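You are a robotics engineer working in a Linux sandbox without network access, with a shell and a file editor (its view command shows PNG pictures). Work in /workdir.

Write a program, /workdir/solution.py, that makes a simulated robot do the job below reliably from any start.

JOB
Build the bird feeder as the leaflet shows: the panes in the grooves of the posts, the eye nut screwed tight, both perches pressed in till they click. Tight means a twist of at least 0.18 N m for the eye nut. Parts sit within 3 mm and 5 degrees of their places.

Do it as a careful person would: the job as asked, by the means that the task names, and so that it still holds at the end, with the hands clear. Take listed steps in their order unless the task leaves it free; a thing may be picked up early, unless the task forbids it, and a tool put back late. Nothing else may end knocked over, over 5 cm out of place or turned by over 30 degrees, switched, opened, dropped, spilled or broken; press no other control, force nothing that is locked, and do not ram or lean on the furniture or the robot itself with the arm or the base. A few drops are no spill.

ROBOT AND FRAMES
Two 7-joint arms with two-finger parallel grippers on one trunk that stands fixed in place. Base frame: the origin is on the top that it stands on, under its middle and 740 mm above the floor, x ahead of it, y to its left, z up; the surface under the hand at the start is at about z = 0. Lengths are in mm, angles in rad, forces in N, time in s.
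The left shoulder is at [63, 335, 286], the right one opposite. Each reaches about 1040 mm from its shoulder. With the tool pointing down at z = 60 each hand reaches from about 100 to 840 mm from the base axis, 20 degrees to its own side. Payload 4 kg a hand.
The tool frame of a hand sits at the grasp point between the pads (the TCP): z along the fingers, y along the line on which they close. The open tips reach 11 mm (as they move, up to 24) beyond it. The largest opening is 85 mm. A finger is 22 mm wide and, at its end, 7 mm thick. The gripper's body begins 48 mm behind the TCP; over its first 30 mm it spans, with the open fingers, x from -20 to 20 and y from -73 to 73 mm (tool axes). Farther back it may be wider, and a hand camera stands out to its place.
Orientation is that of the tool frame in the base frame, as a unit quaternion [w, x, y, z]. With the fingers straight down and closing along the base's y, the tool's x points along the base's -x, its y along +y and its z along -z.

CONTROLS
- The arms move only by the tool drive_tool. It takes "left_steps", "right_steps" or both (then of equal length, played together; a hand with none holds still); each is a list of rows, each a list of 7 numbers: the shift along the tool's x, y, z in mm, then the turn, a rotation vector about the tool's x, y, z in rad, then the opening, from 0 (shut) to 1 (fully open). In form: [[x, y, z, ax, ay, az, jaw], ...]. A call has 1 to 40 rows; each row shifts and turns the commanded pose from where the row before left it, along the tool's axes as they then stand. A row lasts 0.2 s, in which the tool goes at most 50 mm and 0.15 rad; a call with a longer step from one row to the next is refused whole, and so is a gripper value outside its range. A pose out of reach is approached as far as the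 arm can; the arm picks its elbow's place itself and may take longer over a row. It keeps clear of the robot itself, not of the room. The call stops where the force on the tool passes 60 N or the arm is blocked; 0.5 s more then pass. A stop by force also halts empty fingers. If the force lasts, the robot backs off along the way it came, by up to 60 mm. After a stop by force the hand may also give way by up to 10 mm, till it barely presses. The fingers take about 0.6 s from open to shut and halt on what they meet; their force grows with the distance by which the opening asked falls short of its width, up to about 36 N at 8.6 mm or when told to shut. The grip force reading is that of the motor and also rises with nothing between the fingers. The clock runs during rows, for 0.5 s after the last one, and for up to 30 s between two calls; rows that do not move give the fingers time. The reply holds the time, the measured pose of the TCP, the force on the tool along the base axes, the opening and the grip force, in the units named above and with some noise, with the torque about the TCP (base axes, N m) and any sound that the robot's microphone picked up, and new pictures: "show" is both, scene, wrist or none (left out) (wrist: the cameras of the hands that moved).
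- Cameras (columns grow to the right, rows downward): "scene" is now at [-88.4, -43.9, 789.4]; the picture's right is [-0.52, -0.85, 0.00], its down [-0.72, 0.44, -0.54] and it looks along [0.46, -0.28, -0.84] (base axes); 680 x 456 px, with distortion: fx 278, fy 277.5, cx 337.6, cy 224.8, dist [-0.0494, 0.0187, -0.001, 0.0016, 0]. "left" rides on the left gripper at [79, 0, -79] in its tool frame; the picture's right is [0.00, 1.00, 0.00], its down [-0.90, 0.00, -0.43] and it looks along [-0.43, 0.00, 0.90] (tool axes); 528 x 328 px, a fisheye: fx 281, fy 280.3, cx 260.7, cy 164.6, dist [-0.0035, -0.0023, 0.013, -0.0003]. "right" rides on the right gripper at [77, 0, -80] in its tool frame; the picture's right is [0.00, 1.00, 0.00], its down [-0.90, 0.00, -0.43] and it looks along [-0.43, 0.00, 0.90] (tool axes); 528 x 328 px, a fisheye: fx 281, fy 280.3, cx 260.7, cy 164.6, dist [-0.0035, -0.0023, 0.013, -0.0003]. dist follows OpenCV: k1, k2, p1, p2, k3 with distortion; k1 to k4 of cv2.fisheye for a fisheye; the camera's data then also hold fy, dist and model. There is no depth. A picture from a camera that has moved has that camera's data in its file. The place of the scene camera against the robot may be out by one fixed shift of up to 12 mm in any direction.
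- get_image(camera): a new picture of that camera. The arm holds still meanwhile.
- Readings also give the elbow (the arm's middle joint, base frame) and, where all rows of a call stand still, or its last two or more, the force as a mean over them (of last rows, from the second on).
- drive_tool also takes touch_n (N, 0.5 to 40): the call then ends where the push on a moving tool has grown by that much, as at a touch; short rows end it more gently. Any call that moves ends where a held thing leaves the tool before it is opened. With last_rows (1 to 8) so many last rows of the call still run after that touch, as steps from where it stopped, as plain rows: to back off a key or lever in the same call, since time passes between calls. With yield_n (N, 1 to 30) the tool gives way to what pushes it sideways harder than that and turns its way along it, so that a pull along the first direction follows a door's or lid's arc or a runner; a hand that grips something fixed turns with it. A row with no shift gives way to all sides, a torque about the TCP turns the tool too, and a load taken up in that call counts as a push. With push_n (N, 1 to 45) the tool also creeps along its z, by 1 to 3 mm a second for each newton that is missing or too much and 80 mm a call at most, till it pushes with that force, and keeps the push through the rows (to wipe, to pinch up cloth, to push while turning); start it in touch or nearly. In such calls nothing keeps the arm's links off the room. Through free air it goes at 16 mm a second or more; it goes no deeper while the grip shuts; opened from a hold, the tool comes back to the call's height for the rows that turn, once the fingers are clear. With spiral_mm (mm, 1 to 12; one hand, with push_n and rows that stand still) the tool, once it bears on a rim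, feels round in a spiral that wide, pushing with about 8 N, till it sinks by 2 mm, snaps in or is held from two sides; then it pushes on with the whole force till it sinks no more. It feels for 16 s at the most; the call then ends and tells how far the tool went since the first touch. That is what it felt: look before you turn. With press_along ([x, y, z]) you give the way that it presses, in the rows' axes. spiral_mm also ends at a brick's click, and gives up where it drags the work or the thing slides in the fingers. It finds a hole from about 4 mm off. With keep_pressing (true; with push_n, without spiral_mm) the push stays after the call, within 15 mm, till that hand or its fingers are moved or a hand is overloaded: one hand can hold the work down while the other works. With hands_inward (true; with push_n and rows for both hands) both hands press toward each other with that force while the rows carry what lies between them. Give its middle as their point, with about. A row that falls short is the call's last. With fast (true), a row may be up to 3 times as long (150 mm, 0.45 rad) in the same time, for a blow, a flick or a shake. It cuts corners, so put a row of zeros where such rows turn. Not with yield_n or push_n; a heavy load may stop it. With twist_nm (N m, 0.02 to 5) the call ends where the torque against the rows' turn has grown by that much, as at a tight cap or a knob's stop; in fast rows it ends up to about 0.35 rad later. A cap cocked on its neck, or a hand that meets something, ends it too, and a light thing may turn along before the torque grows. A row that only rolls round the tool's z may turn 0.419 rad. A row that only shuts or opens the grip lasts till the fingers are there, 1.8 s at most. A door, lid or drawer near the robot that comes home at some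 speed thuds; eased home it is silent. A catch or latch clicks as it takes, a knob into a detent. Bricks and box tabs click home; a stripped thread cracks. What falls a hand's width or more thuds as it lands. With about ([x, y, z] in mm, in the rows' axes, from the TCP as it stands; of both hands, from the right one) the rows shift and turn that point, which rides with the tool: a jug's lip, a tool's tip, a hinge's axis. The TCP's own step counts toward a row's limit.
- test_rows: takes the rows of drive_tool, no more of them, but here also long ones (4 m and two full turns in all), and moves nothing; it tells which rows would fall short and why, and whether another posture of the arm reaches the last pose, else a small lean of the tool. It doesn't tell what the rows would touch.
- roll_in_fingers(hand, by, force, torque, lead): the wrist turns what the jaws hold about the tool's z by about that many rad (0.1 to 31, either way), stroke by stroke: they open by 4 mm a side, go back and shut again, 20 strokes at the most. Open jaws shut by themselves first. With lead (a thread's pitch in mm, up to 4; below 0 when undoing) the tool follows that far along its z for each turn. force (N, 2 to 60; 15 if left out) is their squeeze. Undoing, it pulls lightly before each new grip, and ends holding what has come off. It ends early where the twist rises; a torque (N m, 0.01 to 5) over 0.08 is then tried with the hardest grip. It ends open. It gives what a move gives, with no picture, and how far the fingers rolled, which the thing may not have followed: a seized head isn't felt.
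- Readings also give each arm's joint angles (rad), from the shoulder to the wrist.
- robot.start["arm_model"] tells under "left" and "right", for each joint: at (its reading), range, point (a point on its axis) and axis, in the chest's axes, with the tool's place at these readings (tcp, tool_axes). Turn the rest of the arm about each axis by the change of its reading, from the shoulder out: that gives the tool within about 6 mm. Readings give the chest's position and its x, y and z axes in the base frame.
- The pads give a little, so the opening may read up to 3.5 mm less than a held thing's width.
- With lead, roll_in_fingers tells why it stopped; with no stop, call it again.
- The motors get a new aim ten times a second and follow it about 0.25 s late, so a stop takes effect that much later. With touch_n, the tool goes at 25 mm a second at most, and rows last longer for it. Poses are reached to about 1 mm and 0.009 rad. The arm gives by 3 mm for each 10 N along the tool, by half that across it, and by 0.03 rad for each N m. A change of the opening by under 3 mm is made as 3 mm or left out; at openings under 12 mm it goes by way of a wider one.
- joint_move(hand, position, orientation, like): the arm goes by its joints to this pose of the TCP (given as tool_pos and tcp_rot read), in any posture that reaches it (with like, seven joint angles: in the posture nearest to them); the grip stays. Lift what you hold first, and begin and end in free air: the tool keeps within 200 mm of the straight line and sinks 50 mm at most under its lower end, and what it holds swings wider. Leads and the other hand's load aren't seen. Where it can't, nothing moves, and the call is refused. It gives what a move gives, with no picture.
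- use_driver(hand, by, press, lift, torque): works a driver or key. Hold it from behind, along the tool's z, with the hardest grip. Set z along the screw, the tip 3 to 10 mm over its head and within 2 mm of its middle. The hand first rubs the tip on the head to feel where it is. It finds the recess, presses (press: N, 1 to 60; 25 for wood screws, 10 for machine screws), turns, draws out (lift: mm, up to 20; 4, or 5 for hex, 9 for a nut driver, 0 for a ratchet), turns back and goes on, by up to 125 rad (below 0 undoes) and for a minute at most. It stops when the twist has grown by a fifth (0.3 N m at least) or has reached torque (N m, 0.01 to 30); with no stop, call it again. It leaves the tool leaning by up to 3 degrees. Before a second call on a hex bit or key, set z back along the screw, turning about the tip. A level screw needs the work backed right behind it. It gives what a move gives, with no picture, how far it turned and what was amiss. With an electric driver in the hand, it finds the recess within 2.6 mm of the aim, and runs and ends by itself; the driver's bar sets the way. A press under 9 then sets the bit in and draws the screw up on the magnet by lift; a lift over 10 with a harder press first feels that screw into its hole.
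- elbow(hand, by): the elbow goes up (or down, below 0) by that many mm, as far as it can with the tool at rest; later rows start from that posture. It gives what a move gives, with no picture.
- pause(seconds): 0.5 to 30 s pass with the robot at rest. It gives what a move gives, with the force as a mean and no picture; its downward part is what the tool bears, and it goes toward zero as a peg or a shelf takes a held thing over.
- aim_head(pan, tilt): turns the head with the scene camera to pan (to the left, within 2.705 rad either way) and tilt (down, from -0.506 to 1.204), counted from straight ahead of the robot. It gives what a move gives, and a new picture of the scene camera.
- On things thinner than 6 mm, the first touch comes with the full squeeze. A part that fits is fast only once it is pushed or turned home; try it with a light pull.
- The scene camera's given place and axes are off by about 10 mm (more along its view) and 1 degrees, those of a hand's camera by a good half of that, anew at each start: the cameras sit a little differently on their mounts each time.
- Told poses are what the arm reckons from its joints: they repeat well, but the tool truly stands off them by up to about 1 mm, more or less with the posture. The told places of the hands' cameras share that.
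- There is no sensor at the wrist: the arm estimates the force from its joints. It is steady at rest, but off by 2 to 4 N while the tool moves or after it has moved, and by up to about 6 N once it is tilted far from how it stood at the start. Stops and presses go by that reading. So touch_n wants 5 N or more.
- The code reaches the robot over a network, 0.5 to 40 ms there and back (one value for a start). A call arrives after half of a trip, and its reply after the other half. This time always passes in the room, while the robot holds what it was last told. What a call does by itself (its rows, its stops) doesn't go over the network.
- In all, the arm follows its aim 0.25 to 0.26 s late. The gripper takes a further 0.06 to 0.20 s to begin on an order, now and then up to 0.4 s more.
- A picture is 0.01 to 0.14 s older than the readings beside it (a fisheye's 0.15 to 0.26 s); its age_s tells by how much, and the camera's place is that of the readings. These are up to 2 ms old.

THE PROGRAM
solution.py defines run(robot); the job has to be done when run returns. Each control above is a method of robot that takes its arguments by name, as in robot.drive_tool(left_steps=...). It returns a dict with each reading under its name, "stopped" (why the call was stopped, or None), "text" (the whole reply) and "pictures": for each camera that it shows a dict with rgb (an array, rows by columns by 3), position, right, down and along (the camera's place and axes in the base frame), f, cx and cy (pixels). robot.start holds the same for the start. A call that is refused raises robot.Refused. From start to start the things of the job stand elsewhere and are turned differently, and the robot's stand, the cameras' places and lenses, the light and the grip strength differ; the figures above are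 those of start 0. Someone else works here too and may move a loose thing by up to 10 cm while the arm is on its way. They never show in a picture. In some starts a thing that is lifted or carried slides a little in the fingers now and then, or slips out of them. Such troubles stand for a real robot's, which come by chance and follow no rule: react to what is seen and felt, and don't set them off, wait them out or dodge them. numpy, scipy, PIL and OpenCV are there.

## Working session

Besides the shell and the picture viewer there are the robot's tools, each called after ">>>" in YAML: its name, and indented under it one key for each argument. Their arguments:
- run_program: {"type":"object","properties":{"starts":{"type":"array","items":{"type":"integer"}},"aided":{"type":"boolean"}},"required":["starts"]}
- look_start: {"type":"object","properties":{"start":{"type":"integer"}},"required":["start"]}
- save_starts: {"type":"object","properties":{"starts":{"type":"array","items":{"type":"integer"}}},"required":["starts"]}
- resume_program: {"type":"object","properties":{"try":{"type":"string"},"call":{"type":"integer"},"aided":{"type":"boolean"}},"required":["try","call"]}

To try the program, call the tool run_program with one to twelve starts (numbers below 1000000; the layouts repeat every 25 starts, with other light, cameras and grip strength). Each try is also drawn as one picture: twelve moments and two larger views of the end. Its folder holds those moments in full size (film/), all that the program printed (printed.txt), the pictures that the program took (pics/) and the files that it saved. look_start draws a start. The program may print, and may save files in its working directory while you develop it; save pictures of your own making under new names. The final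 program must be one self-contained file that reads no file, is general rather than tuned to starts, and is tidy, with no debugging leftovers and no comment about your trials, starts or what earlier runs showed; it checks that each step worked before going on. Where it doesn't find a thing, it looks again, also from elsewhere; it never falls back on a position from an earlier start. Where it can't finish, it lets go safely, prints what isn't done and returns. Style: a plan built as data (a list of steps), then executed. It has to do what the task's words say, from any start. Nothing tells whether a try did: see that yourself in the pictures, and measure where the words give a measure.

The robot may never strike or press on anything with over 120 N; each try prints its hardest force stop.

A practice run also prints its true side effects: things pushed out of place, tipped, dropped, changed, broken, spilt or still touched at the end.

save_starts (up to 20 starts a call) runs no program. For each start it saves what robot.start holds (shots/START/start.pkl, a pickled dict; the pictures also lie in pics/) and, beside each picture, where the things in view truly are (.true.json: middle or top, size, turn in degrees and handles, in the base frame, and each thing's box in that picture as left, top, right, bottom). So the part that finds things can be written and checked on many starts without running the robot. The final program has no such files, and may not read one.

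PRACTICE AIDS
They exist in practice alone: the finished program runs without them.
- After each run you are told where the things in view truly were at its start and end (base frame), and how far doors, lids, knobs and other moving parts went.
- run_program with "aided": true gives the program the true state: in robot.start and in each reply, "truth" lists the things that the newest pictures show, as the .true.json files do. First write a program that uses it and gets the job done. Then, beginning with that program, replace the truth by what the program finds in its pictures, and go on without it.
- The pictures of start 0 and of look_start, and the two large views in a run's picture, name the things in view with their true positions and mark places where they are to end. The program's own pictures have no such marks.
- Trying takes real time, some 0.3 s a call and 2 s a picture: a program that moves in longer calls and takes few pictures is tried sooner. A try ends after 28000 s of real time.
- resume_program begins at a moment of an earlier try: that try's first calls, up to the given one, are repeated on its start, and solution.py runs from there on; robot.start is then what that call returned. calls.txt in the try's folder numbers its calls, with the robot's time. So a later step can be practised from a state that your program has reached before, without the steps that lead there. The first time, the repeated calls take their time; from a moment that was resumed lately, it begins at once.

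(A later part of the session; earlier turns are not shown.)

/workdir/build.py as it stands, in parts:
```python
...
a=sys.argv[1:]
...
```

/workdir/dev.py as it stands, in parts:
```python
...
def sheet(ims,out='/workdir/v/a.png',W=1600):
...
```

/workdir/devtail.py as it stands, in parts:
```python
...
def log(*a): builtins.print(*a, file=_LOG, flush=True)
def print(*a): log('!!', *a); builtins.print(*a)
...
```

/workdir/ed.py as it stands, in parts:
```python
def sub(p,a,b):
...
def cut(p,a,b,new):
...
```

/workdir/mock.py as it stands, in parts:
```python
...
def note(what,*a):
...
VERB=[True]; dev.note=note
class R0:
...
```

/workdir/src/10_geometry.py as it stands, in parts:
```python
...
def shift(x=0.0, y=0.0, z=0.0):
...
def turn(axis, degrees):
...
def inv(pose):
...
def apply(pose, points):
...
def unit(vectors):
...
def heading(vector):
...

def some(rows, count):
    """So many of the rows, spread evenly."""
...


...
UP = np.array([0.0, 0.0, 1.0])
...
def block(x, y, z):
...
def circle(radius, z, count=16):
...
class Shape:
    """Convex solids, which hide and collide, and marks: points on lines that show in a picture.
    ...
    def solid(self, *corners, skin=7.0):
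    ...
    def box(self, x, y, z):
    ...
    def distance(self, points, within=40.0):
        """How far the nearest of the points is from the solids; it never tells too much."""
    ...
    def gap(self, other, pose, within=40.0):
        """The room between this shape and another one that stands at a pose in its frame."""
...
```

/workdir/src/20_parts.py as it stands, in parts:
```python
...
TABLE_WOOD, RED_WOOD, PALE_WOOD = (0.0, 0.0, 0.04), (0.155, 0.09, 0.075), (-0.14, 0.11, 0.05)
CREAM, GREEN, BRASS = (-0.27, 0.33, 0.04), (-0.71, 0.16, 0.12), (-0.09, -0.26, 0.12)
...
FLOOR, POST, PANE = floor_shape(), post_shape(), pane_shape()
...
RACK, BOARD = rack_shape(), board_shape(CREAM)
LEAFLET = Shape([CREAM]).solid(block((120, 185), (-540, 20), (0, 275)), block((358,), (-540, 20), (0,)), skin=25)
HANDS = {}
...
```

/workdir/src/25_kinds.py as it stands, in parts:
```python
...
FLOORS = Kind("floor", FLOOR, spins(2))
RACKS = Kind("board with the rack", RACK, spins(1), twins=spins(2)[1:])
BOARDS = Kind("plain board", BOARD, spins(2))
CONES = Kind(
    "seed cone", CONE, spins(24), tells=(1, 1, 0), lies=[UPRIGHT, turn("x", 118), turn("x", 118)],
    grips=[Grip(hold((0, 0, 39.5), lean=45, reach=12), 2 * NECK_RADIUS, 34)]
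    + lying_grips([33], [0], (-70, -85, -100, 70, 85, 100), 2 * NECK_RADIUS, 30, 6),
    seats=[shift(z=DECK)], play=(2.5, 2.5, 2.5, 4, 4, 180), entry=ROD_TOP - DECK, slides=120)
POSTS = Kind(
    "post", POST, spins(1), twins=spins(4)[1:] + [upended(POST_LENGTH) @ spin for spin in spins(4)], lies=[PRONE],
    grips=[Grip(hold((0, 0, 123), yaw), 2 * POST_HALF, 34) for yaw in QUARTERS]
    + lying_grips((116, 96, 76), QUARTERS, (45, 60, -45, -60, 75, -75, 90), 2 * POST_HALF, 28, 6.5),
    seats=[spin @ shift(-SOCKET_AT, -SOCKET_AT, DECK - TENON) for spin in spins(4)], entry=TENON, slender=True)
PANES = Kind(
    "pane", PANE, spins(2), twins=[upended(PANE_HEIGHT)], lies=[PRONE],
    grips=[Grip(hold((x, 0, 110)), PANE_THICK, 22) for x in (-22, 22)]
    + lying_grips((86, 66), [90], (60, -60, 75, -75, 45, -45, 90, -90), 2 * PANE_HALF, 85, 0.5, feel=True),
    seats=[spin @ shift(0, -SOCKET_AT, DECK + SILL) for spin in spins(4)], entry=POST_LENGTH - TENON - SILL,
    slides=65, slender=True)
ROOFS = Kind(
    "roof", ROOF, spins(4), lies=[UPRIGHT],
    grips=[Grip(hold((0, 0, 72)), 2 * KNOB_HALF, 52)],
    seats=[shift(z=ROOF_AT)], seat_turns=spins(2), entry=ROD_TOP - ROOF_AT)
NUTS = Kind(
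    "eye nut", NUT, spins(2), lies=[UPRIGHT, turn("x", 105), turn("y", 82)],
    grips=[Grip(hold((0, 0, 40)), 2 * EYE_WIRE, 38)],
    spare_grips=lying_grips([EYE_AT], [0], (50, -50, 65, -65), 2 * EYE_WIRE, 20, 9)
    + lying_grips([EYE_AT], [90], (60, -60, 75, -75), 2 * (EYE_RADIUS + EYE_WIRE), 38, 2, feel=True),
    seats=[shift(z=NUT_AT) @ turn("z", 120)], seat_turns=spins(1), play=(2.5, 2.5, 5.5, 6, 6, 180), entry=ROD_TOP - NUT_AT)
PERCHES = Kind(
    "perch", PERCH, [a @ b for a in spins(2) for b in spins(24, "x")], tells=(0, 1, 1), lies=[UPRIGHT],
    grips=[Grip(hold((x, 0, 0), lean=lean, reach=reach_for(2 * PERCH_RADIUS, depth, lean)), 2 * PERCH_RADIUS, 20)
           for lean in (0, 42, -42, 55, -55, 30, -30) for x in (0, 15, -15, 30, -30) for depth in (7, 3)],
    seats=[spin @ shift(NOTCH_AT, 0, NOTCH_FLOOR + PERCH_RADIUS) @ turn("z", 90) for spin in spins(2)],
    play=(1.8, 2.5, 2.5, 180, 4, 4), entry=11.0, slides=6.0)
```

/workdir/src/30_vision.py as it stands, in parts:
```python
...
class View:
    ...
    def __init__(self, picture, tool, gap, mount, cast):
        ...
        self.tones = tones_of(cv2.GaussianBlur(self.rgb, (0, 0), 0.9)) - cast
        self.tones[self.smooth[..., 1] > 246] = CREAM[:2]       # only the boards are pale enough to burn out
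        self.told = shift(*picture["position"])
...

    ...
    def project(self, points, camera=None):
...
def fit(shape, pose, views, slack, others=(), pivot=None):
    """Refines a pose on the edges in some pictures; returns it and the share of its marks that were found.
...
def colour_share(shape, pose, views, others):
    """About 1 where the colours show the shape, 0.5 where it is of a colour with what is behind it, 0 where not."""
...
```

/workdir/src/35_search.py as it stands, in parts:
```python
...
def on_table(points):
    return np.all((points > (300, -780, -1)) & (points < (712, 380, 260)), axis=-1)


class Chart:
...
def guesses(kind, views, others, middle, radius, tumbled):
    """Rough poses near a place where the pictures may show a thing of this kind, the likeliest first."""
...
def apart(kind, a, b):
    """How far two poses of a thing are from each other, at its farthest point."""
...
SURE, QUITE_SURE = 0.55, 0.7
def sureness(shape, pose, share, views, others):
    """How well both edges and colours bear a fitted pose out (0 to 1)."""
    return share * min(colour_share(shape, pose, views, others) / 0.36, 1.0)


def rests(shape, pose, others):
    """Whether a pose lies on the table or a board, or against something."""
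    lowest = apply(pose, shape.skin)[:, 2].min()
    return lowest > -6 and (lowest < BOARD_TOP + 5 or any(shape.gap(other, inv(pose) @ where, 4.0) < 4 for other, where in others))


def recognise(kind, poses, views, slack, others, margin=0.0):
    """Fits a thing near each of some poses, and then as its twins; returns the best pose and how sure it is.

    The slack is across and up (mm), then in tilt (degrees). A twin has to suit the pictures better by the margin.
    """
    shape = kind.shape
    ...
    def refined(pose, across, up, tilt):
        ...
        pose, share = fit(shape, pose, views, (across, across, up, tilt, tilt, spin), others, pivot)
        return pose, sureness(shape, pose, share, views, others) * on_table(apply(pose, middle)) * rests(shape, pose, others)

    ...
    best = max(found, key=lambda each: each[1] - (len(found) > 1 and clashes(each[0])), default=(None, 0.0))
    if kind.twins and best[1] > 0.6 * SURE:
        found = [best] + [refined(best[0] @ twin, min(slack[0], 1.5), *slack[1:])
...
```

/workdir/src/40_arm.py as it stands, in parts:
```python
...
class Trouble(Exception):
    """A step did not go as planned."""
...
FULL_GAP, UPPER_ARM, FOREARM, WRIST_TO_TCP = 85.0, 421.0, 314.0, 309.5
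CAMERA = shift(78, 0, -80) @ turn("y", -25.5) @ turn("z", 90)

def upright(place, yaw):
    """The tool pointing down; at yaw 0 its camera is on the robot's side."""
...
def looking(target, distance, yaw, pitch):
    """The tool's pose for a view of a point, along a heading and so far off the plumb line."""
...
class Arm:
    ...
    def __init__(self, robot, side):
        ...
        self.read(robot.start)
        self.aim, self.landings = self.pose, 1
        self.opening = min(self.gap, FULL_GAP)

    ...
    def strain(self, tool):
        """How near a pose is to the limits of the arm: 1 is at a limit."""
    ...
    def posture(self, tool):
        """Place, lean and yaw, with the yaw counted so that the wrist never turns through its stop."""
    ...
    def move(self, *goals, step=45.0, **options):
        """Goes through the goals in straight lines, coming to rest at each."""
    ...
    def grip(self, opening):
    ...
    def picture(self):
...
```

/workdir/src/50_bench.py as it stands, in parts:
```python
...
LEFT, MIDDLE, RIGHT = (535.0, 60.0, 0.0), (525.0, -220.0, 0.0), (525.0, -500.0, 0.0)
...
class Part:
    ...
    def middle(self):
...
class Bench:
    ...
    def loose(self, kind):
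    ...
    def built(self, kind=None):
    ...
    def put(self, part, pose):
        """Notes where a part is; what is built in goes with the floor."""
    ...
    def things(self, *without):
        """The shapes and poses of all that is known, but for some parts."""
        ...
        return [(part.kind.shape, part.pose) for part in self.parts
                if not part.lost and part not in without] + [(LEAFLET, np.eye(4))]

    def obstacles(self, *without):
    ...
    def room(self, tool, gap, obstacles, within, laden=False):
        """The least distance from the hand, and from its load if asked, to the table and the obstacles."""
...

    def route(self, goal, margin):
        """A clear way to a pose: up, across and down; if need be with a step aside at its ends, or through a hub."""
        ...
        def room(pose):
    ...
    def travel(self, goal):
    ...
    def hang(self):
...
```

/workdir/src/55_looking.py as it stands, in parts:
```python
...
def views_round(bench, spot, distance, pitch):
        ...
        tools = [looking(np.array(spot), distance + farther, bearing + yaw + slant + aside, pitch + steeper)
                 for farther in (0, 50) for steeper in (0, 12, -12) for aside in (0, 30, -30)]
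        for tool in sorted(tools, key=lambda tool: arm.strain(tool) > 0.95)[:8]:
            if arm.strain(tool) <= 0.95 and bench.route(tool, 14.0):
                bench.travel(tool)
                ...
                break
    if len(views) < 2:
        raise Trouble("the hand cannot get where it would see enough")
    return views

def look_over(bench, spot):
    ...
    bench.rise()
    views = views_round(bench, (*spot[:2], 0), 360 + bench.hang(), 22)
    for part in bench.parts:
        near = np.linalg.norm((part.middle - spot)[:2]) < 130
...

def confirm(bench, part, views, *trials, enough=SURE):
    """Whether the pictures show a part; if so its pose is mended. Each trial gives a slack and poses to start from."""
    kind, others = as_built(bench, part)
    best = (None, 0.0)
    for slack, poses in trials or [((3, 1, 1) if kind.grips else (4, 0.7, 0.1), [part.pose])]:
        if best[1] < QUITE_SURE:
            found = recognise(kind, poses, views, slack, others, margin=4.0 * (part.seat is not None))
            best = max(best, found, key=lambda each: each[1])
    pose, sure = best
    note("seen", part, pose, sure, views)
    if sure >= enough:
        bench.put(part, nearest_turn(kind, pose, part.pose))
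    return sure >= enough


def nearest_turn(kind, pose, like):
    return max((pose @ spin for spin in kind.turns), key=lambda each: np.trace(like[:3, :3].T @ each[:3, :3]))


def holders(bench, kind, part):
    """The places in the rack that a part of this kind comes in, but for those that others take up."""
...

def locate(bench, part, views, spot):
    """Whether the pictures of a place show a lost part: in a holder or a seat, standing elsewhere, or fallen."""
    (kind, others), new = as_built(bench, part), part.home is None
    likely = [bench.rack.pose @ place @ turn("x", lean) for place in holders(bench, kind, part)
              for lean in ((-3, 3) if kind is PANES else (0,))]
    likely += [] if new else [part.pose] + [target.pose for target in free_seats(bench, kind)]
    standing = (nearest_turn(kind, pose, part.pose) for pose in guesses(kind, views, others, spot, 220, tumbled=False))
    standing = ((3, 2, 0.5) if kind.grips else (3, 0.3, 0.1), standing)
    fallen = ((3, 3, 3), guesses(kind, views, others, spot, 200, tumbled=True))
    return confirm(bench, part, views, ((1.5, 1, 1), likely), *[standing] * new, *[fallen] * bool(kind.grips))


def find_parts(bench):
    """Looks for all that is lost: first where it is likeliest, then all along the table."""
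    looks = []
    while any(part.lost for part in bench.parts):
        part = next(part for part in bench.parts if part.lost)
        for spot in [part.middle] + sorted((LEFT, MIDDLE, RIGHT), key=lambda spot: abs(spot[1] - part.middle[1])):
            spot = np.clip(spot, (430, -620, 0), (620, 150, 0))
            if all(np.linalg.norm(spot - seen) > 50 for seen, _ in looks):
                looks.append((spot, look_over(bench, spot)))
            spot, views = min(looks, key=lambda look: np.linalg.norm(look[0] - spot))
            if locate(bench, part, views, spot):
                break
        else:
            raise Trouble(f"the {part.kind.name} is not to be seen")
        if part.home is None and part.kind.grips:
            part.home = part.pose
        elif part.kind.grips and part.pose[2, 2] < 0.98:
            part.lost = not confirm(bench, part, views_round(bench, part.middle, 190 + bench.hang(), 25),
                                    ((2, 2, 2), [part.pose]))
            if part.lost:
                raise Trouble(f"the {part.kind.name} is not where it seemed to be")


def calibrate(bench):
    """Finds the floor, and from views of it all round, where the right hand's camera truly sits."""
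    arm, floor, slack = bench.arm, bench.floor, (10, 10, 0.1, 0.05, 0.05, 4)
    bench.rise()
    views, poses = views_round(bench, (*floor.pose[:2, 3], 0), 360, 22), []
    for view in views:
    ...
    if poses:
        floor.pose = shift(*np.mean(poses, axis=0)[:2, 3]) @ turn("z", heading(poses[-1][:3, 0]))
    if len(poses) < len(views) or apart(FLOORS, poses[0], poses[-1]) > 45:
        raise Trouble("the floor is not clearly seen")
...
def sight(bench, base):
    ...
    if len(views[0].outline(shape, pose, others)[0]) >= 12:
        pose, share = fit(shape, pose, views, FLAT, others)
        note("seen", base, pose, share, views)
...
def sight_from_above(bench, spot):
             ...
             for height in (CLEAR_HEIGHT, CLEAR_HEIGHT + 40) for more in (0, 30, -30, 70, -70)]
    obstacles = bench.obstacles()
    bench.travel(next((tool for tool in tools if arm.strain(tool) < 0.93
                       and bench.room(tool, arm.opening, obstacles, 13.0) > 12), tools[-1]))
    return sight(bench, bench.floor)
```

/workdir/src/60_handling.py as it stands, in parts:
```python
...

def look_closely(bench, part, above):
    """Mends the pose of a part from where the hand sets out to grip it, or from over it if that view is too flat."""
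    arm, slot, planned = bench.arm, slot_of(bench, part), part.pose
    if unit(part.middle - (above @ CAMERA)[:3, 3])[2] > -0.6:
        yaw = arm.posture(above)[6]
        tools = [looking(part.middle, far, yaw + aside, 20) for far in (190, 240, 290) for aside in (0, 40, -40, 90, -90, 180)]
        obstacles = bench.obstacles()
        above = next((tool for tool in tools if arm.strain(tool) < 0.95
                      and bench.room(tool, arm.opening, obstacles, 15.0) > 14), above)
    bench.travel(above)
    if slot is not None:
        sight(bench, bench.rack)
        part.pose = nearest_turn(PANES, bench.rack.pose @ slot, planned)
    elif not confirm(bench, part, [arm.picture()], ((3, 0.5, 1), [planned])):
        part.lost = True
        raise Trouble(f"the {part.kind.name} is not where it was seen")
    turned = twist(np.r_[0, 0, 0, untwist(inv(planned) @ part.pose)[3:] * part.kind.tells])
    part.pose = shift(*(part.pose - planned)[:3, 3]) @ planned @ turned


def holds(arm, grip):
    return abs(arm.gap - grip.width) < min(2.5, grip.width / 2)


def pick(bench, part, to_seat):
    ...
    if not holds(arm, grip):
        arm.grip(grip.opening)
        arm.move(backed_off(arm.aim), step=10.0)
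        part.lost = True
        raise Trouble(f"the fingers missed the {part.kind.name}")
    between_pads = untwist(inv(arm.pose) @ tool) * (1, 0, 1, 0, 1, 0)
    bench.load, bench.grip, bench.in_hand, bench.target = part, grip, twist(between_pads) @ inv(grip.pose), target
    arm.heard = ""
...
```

View /workdir/v/a.png

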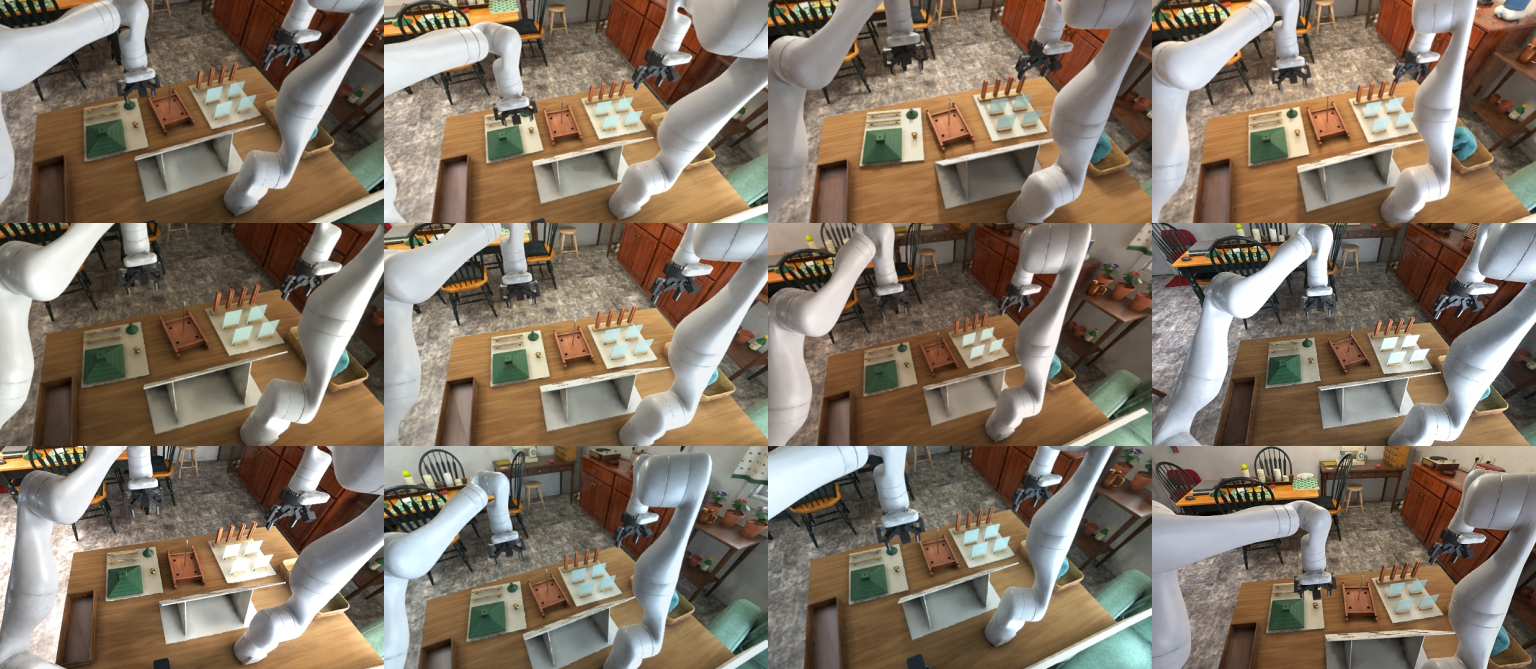

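```bash
cd /workdir; cat > /tmp/b.py <<'E'
import sys; sys.path.insert(0,'/workdir')
from tr import *
B=Shape([],8).box((125,405),(-845,-650),(0,95)); T=Shape([],8).box((120,440),(240,390),(0,48))
ims=[]
for n in (9,10,14,16):
    v=lv('018_start7',n); im=raw(v,1.5)
    for S in (B,T):
        for p in v.project(S.marks[:,:3]): cv2.circle(im,tuple(int(a*1.5) for a in p),1,(0,0,255),-1)
    ims.append(im)
sheet(ims)
E
python3 /tmp/b.py
```

```text
(no output)
```

View /workdir/v/a.png

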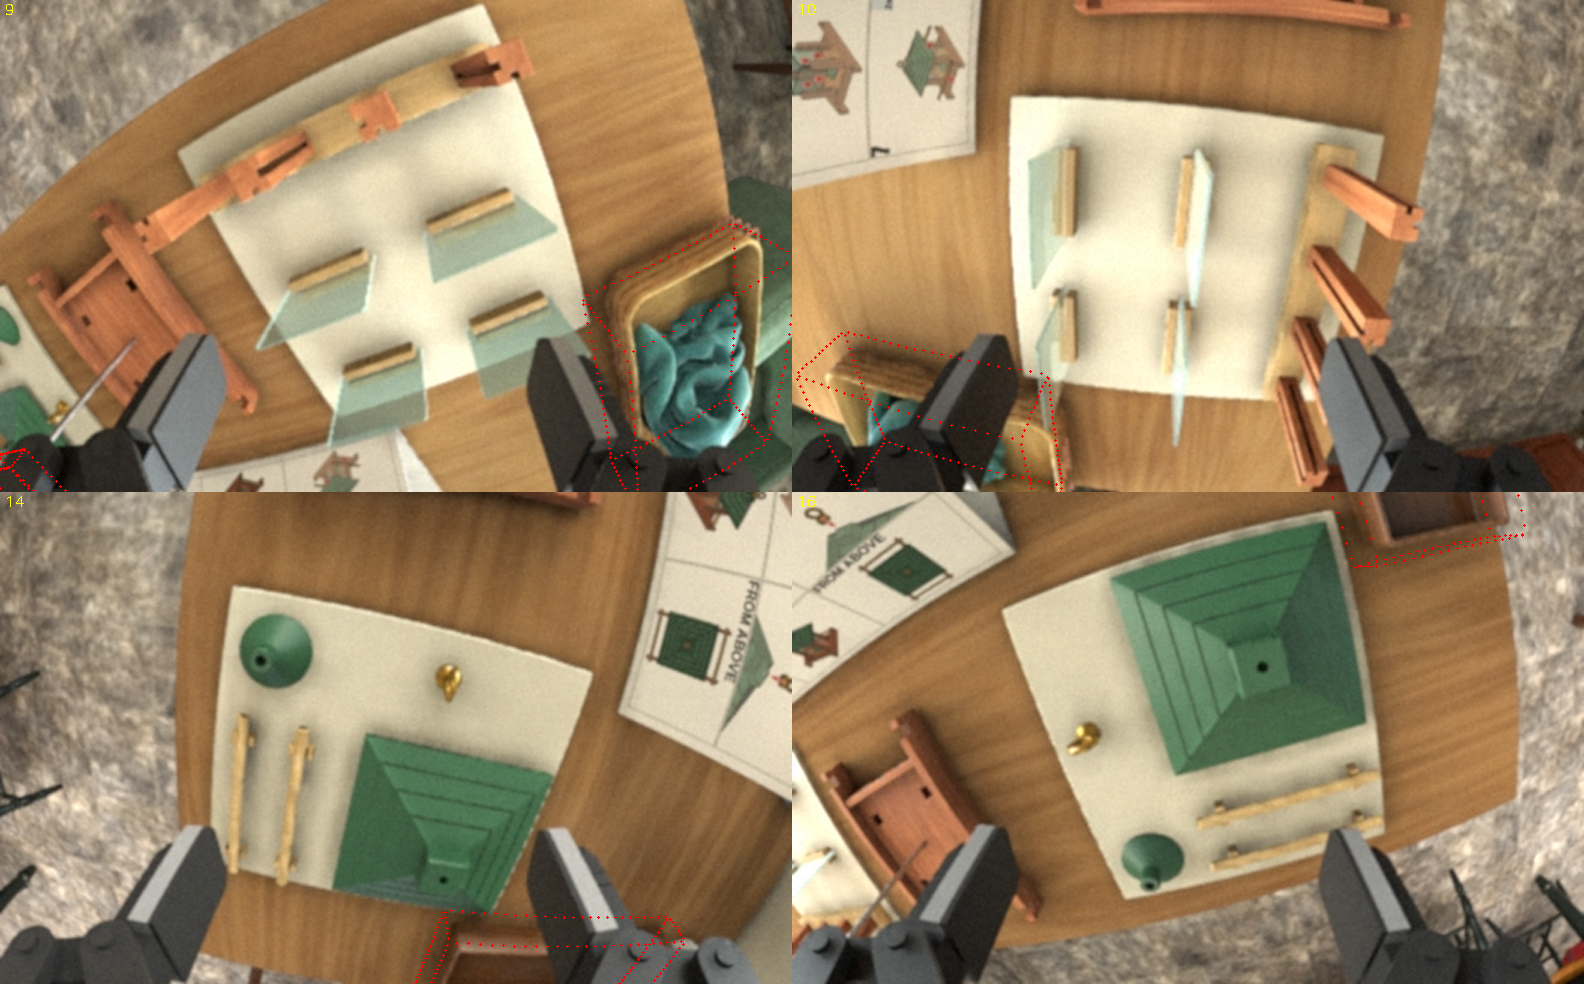

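```bash
cd /workdir; cat > /tmp/e.py <<'E'
import sys; sys.path.insert(0,'/workdir')
from ed import *
sub('10_geometry.py','''def some(rows''','''def levelled(pose):
    """The pose set flat on the table."""
    return shift(*pose[:2, 3]) @ turn("z", heading(pose[:3, 0]))


def some(rows''')
cut('20_parts.py','LEAFLET = ','HANDS = ','''
# Room that is kept for the leaflet on its stand, and for the basket and the tray beside it.
FURNITURE = Shape([CREAM, TABLE_WOOD]).solid(block((120, 185), (-540, 20), (0, 275)), block((358,), (-540, 20), (0,)), skin=25)
FURNITURE.solid(block((120, 415), (-845, -657), (0, 100)), skin=25).solid(block((130, 425), (250, 380), (0, 48)), skin=25)
''')
sub('50_bench.py','[(LEAFLET, np.eye(4))]','[(FURNITURE, np.eye(4))]')
sub('30_vision.py','self.tones[self.smooth[..., 1] > 246] = CREAM[:2]       # only the boards are pale enough to burn out',
 'self.tones[self.smooth[..., :2].min(2) > 246] = CREAM[:2]   # only the boards are pale enough to burn out')
sub('35_search.py','(points > (300, -780, -1)) & (points < (712, 380, 260))','(points > (335, -780, -1)) & (points < (725, 380, 260))')
sub('35_search.py','''    """How well both edges and colours bear a fitted pose out (0 to 1)."""
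    return share * min(colour_share(shape, pose, views, others) / 0.36, 1.0)
''','''    """How well both edges and colours bear a fitted pose out (0 to 1). Glass has faint edges but a telling colour."""
    colour = colour_share(shape, pose, views, others)
    return min(share * min(colour / 0.36, 1.0) + 0.35 * max(colour - 0.45, 0) * (shape is PANE), 1.0)
''')
cut('35_search.py','def rests(','def recognise(','''def rests(shape, pose, others):
    """Whether a pose is on the table, on a board with its rests, or against something."""
    lowest = apply(pose, shape.skin)[:, 2].min()
    return lowest > -6 and (lowest < 20 or any(shape.gap(other, inv(pose) @ where, 4.0) < 4 for other, where in others))


def clashes(shape, pose, others):
    return any(other.distance(apply(inv(where) @ pose, shape.core), 0.0) < -2.5 for other, where in others)


''')
sub('35_search.py','def recognise(kind, poses, views, slack, others, margin=0.0):','def recognise(kind, poses, views, slack, others, guessed=False, margin=0.0):')
sub('35_search.py','''    The slack is across and up (mm), then in tilt (degrees). A twin has to suit the pictures better by the margin.
''','''    The slack is across and up (mm), then in tilt (degrees). A guessed pose may not reach into other things.
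    A twin has to suit the pictures better by the margin.
''')
cut('35_search.py','        return pose, sureness(shape, pose, share, views, others) * on_table','    if kind.twins and','''        possible = on_table(apply(pose, middle)) and rests(shape, pose, others) and not (guessed and clashes(shape, pose, others))
        return pose, sureness(shape, pose, share, views, others) * possible

    best = max((refined(pose, *slack) for pose in poses), key=lambda each: each[1], default=(None, 0.0))
''')
sub('40_arm.py','''                self.aim, self.landings = self.pose, 1
            elif''','''                push = options.get("push_n", 0) * (not stopped) * np.array(options.get("press_along", UP))
                self.aim, self.landings = self.pose @ shift(*push * GIVE), 1
            elif''')
sub('40_arm.py','CAMERA = ','GIVE = np.array([0.15, 0.15, 0.3])      # mm for each N along the tool\'s axes\nCAMERA = ')
sub('55_looking.py','for farther in (0, 50) for','for farther in (0, 50, 110) for')
sub('55_looking.py','> 0.95)[:8]:','> 0.95)[:20]:')
sub('55_looking.py','''            if arm.strain(tool) <= 0.95 and bench.route(tool, 14.0):''','''            if arm.strain(tool) <= 0.95 and bench.fits(tool) and bench.route(tool, 14.0):''')
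sub('50_bench.py','''    def route(self''','''    def fits(self, tool):
        """Whether the hand has ample room at a pose, within the reach of the arm."""
        arm = self.arm
        return arm.strain(tool) < 0.94 and self.room(tool, max(arm.gap, arm.opening), self.obstacles(), 13.0, bool(self.load)) > 12

    def route(self''')
sub('55_looking.py','''        for tool in sorted(tools, key=lambda tool: arm.strain(tool) > 0.95)[:20]:
            if arm.strain(tool) <= 0.95 and bench.fits(tool) and bench.route(tool, 14.0):''','''        for tool in itertools.islice(filter(bench.fits, tools), 5):
            if bench.route(tool, 14.0):''')
sub('55_looking.py','''    if len(views) < 2:
        raise Trouble("the hand cannot get where it would see enough")
''','''    if not views:
        raise Trouble("the hand cannot get where it would see enough")
''')
sub('55_looking.py','''    obstacles = bench.obstacles()
    bench.travel(next((tool for tool in tools if arm.strain(tool) < 0.93
                       and bench.room(tool, arm.opening, obstacles, 13.0) > 12), tools[-1]))
''','''    bench.travel(next(filter(bench.fits, tools), tools[-1]))
''')
sub('55_looking.py','''    views = views_round(bench, (*spot[:2], 0), 360 + bench.hang(), 22)
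''','''    tall = bool(bench.built(ROOFS)) and np.linalg.norm((bench.floor.middle - spot)[:2]) < 130
    views = views_round(bench, (*spot[:2], 70 * tall), 360 + bench.hang(), 22)
''')
sub('55_looking.py','''    if len(poses) < len(views) or''','''    if len(poses) < max(len(views), 2) or''')
sub('55_looking.py','''        floor.pose = shift(*np.mean(poses, axis=0)[:2, 3]) @ turn("z", heading(poses[-1][:3, 0]))''','''        floor.pose = levelled(np.mean(poses, axis=0))''')
cut('55_looking.py','def confirm(','def nearest_turn','''def confirm(bench, part, views, *trials, enough=SURE):
    """How surely the pictures show a part, whose pose is then mended; 0 if that is not enough.

    Each trial gives a slack, poses to start from and, if they are guessed, True.
    """
    kind, others = as_built(bench, part)
    best = (None, 0.0)
    for slack, poses, *guessed in trials or [((3, 1, 1), [part.pose]) if kind.grips else ((4, 0.7, 0.1), [levelled(part.pose)])]:
        if best[1] < QUITE_SURE:
            found = recognise(kind, poses, views, slack, others, any(guessed), margin=4.0 * (part.seat is not None))
            best = max(best, found, key=lambda each: each[1])
    pose, sure = best
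    note("seen", part, pose, sure, views)
    if sure < enough:
        return 0.0
    bench.put(part, nearest_turn(kind, pose, part.pose))
    return sure


''')
cut('55_looking.py','def locate(','def calibrate','''def locate(bench, part, views, spot):
    """Whether the pictures of a place show a lost part: in a holder or a seat, standing elsewhere, or fallen.

    What is found in an unlikely place has to bear a closer look.
    """
    (kind, others), last, new = as_built(bench, part), part.pose, part.home is None
    standing = (nearest_turn(kind, pose, last) for pose in guesses(kind, views, others, spot, 220, tumbled=False))
    if not kind.grips:
        return confirm(bench, part, views, ((4, 0.7, 0.1), [levelled(last)]), ((3, 0.3, 0.1), standing))
    likely = [bench.rack.pose @ place @ turn("x", lean) for place in holders(bench, kind, part)
              for lean in ((-3, 3) if kind is PANES else (0,))]
    likely += [] if new else [last] + [target.pose for target in free_seats(bench, kind)]
    if confirm(bench, part, views, ((1.5, 1, 1), likely), *[((3, 2, 0.5), standing, True)] * new, enough=QUITE_SURE):
        return True
    fallen = guesses(kind, views, others, spot, 200, tumbled=True)
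    if confirm(bench, part, views, ((1.5, 1, 1), likely), ((3, 3, 3), fallen, True), enough=0.5):
        if confirm(bench, part, views_round(bench, part.middle, 190 + bench.hang(), 25), ((2, 2, 2), [part.pose])):
            return True
    part.pose, part.lost = last, True
    return False


def find_parts(bench, *kinds):
    """Looks for the lost parts of some kinds, or of all: first where they are likeliest, then all along the table.

    Other lost parts are only sought in the pictures that this takes.
    """
    looks, tried = [], []

    def needed(part):
        return not kinds or part.kind in (FLOORS, *kinds)

    def look_at(spot):
        spot = np.clip(spot, (430, -620, 0), (620, 150, 0))
        if all(np.linalg.norm(spot - seen) > 50 for _, seen in looks):
            looks.append((look_over(bench, spot), spot))
        return min(looks, key=lambda look: np.linalg.norm(look[1] - spot))

    while lost := [part for part in bench.parts if part.lost and part not in tried]:
        part = max(lost, key=needed)
        tried.append(part)
        spots = [part.middle] + sorted((LEFT, MIDDLE, RIGHT), key=lambda spot: abs(spot[1] - part.middle[1]))
        unused = []
        for views, spot in map(look_at, spots) if needed(part) else list(looks):
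            if views not in unused and locate(bench, part, views, spot):
                if part.home is None:
                    part.home = part.pose
                break
            unused.append(views)
    for part in bench.parts:
        if part.lost and needed(part):
            raise Trouble(f"the {part.kind.name} is not to be seen")


''')
sub('55_looking.py','''        pose, share = fit(shape, pose, views, FLAT, others)''','''        pose, share = fit(shape, levelled(pose), views, FLAT, others)''')
cut('60_handling.py','def look_closely(','    turned = twist','''def look_closely(bench, part, above):
    """Mends the pose of a part from where the hand sets out to grip it or, if that view is flat or poor, from over it.

    A pane in its slot goes by the rack.
    """
    arm, slot, planned = bench.arm, slot_of(bench, part), part.pose
    if slot is not None:
        bench.travel(above)
        sight(bench, bench.rack)
        part.pose = nearest_turn(PANES, bench.rack.pose @ slot, planned)
        return
    tools = [above] * bool(unit(part.middle - (above @ CAMERA)[:3, 3])[2] < -0.6)
    for aside in (0, 60, -60, 120, -120):
        over = (looking(part.middle, far, arm.posture(above)[6] + aside, 20) for far in (190, 240, 290))
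        tools += itertools.islice(filter(bench.fits, over), len(tools) < 3)
    for tool in tools:
        bench.travel(tool)
        if confirm(bench, part, [arm.picture()], ((3, 0.5, 1), [planned])):
            break
    else:
        part.lost = True
        raise Trouble(f"the {part.kind.name} is not where it was seen")
''')
sub('70_steps.py','''        find_parts(bench)
''','''        find_parts(bench, kind, RACKS if kind.slender else BOARDS)
''')
sub('70_steps.py','''                arm.grip(grip.opening)
                arm.move(upright((*axis, arm.pose[2, 3]), yaw + 180))
    finally:
        arm.grip(grip.opening)
        bench.put(nut, arm.pose @ inv(grip.pose))
''','''                again = upright((*axis, arm.pose[2, 3]), yaw + 180)
                arm.grip(grip.opening)
                arm.move(again)
    finally:
        bench.put(nut, arm.pose @ inv(grip.pose))
        arm.grip(grip.opening)
''')
E
python3 /tmp/e.py && grep -n "LEAFLET" src/*.py; python3 - <<'E'
import sys; sys.path.insert(0,'/workdir')
from ed import *
sub('55_looking.py','''        unused = []
''','''        searched = []
''')
sub('55_looking.py','views not in unused','views not in searched')
sub('55_looking.py','unused.append','searched.append')
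E
python3 build.py; cat > t11.py <<'E'
# offline survey on stored views
from mock import *
import dev
VERB[0]=False
def survey(s):
    V,T=load(s); b=Bench(R0); b.put(b.floor,[P for k,P in T if k=='floor'][0]); log=[]
    def lo(bench,spot): return V[11:14] if spot[1]<-400 else V[8:11] if spot[1]>-50 else V[0:3]
    def vr(bench,spot,*a): log.append('CLOSE'); return lo(bench,spot)
    def nt(what,*a):
        if what=='seen': log.append('%s %.2f'%(a[0].kind.name[:4],a[2]))
    dev.look_over=lo; dev.views_round=vr; dev.note=nt; t=time.time()
    try: find_parts(b)
    except Trouble as e: log.append(str(e))
    K=dict(floor=FLOORS,cone=CONES,post=POSTS,pane=PANES,roof=ROOFS,nut=NUTS,perch=PERCHES,rack=RACKS,tray=BOARDS)
    err=[(k,round(min(apart(K[k],P,p.pose) for p in b.loose(K[k])),1)) for k,P in T]
    return '%d %.0fs %s | %s'%(s,time.time()-t,' '.join(log),[e for e in err if e[1]>3.5 and e[0]!='pane' or e[1]>12])
from multiprocessing import Pool
for r in Pool(2).imap(survey,S12): print(r,flush=True)
E
OMP_NUM_THREADS=1 python3 t11.py
```

```text
3 12s boar 0.79 post 0.88 post 0.86 post 0.77 post 0.85 pane 0.81 pane 0.78 pane 0.78 pane 0.74 roof 0.84 seed 0.88 eye  0.86 plai 0.99 perc 0.76 perc 0.72 | [('cone', np.float64(3.9))]
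4 13s boar 0.80 post 0.97 post 0.94 post 0.83 post 0.93 pane 0.98 pane 0.91 pane 0.92 pane 0.87 roof 0.88 seed 0.91 eye  0.88 plai 0.99 perc 0.91 perc 0.86 | []
5 11s boar 0.76 post 0.94 post 0.82 post 0.91 post 0.93 pane 0.91 pane 0.87 pane 0.80 pane 0.79 roof 0.82 seed 0.93 eye  0.84 plai 1.00 perc 0.81 perc 0.79 | []
6 20s boar 0.73 post 0.89 post 0.95 post 0.89 post 0.97 pane 0.81 pane 0.83 pane 0.73 pane 0.67 pane 0.67 CLOSE pane 0.65 roof 0.91 seed 0.94 eye  0.86 plai 1.00 perc 0.80 perc 0.77 | [('cone', np.float64(5.0)), ('post', np.float64(19.9))]
7 25s boar 0.69 post 0.92 post 0.82 post 0.88 post 0.87 pane 0.88 pane 0.82 pane 0.70 pane 0.70 CLOSE pane 0.70 pane 0.67 pane 0.80 CLOSE pane 0.79 roof 0.83 seed 0.87 eye  0.78 plai 0.99 perc 0.79 perc 0.85 | [('cone', np.float64(4.2)), ('pane', np.float64(101.0))]
8 13s boar 0.81 post 0.93 post 0.94 post 0.80 post 0.92 pane 0.96 pane 0.92 pane 0.95 pane 0.88 roof 0.81 seed 0.90 eye  0.88 plai 0.99 perc 0.86 perc 0.85 | []
10 11s boar 0.79 post 0.96 post 0.83 post 0.92 post 0.94 pane 0.86 pane 0.88 pane 0.88 pane 0.81 roof 0.76 seed 0.92 eye  0.84 plai 0.98 perc 0.81 perc 0.82 | []
13 16s boar 0.72 post 0.98 post 0.91 post 0.79 post 0.93 pane 0.93 pane 0.80 pane 0.70 pane 0.58 pane 0.68 CLOSE pane 0.65 roof 0.88 seed 0.94 eye  0.89 plai 1.00 perc 0.80 perc 0.87 | [('pane', np.float64(99.9))]
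17 24s boar 0.73 post 0.87 post 0.90 post 0.73 post 0.90 pane 0.87 pane 0.78 pane 0.68 pane 0.78 CLOSE pane 0.80 pane 0.69 pane 0.69 CLOSE pane 0.71 roof 0.85 seed 0.91 eye  0.83 plai 0.96 perc 0.80 perc 0.85 | [('pane', np.float64(101.5)), ('pane', np.float64(100.3))]
20 12s boar 0.79 post 0.94 post 0.93 post 0.81 post 0.93 pane 0.91 pane 0.82 pane 0.85 pane 0.81 roof 0.89 seed 0.95 eye  0.83 plai 1.00 perc 0.80 perc 0.83 | []
22 12s boar 0.75 post 0.95 post 0.92 post 0.77 post 0.90 pane 0.87 pane 0.87 pane 0.75 pane 0.76 roof 0.81 seed 0.90 eye  0.81 plai 0.98 perc 0.86 perc 0.86 | []
24 12s boar 0.74 post 0.90 post 0.93 post 0.80 post 0.90 pane 0.95 pane 0.90 pane 0.78 pane 0.79 roof 0.88 seed 0.95 eye  0.82 plai 1.00 perc 0.84 perc 0.86 | [('cone', np.float64(3.7)), ('perch', np.float64(5.2))]
```

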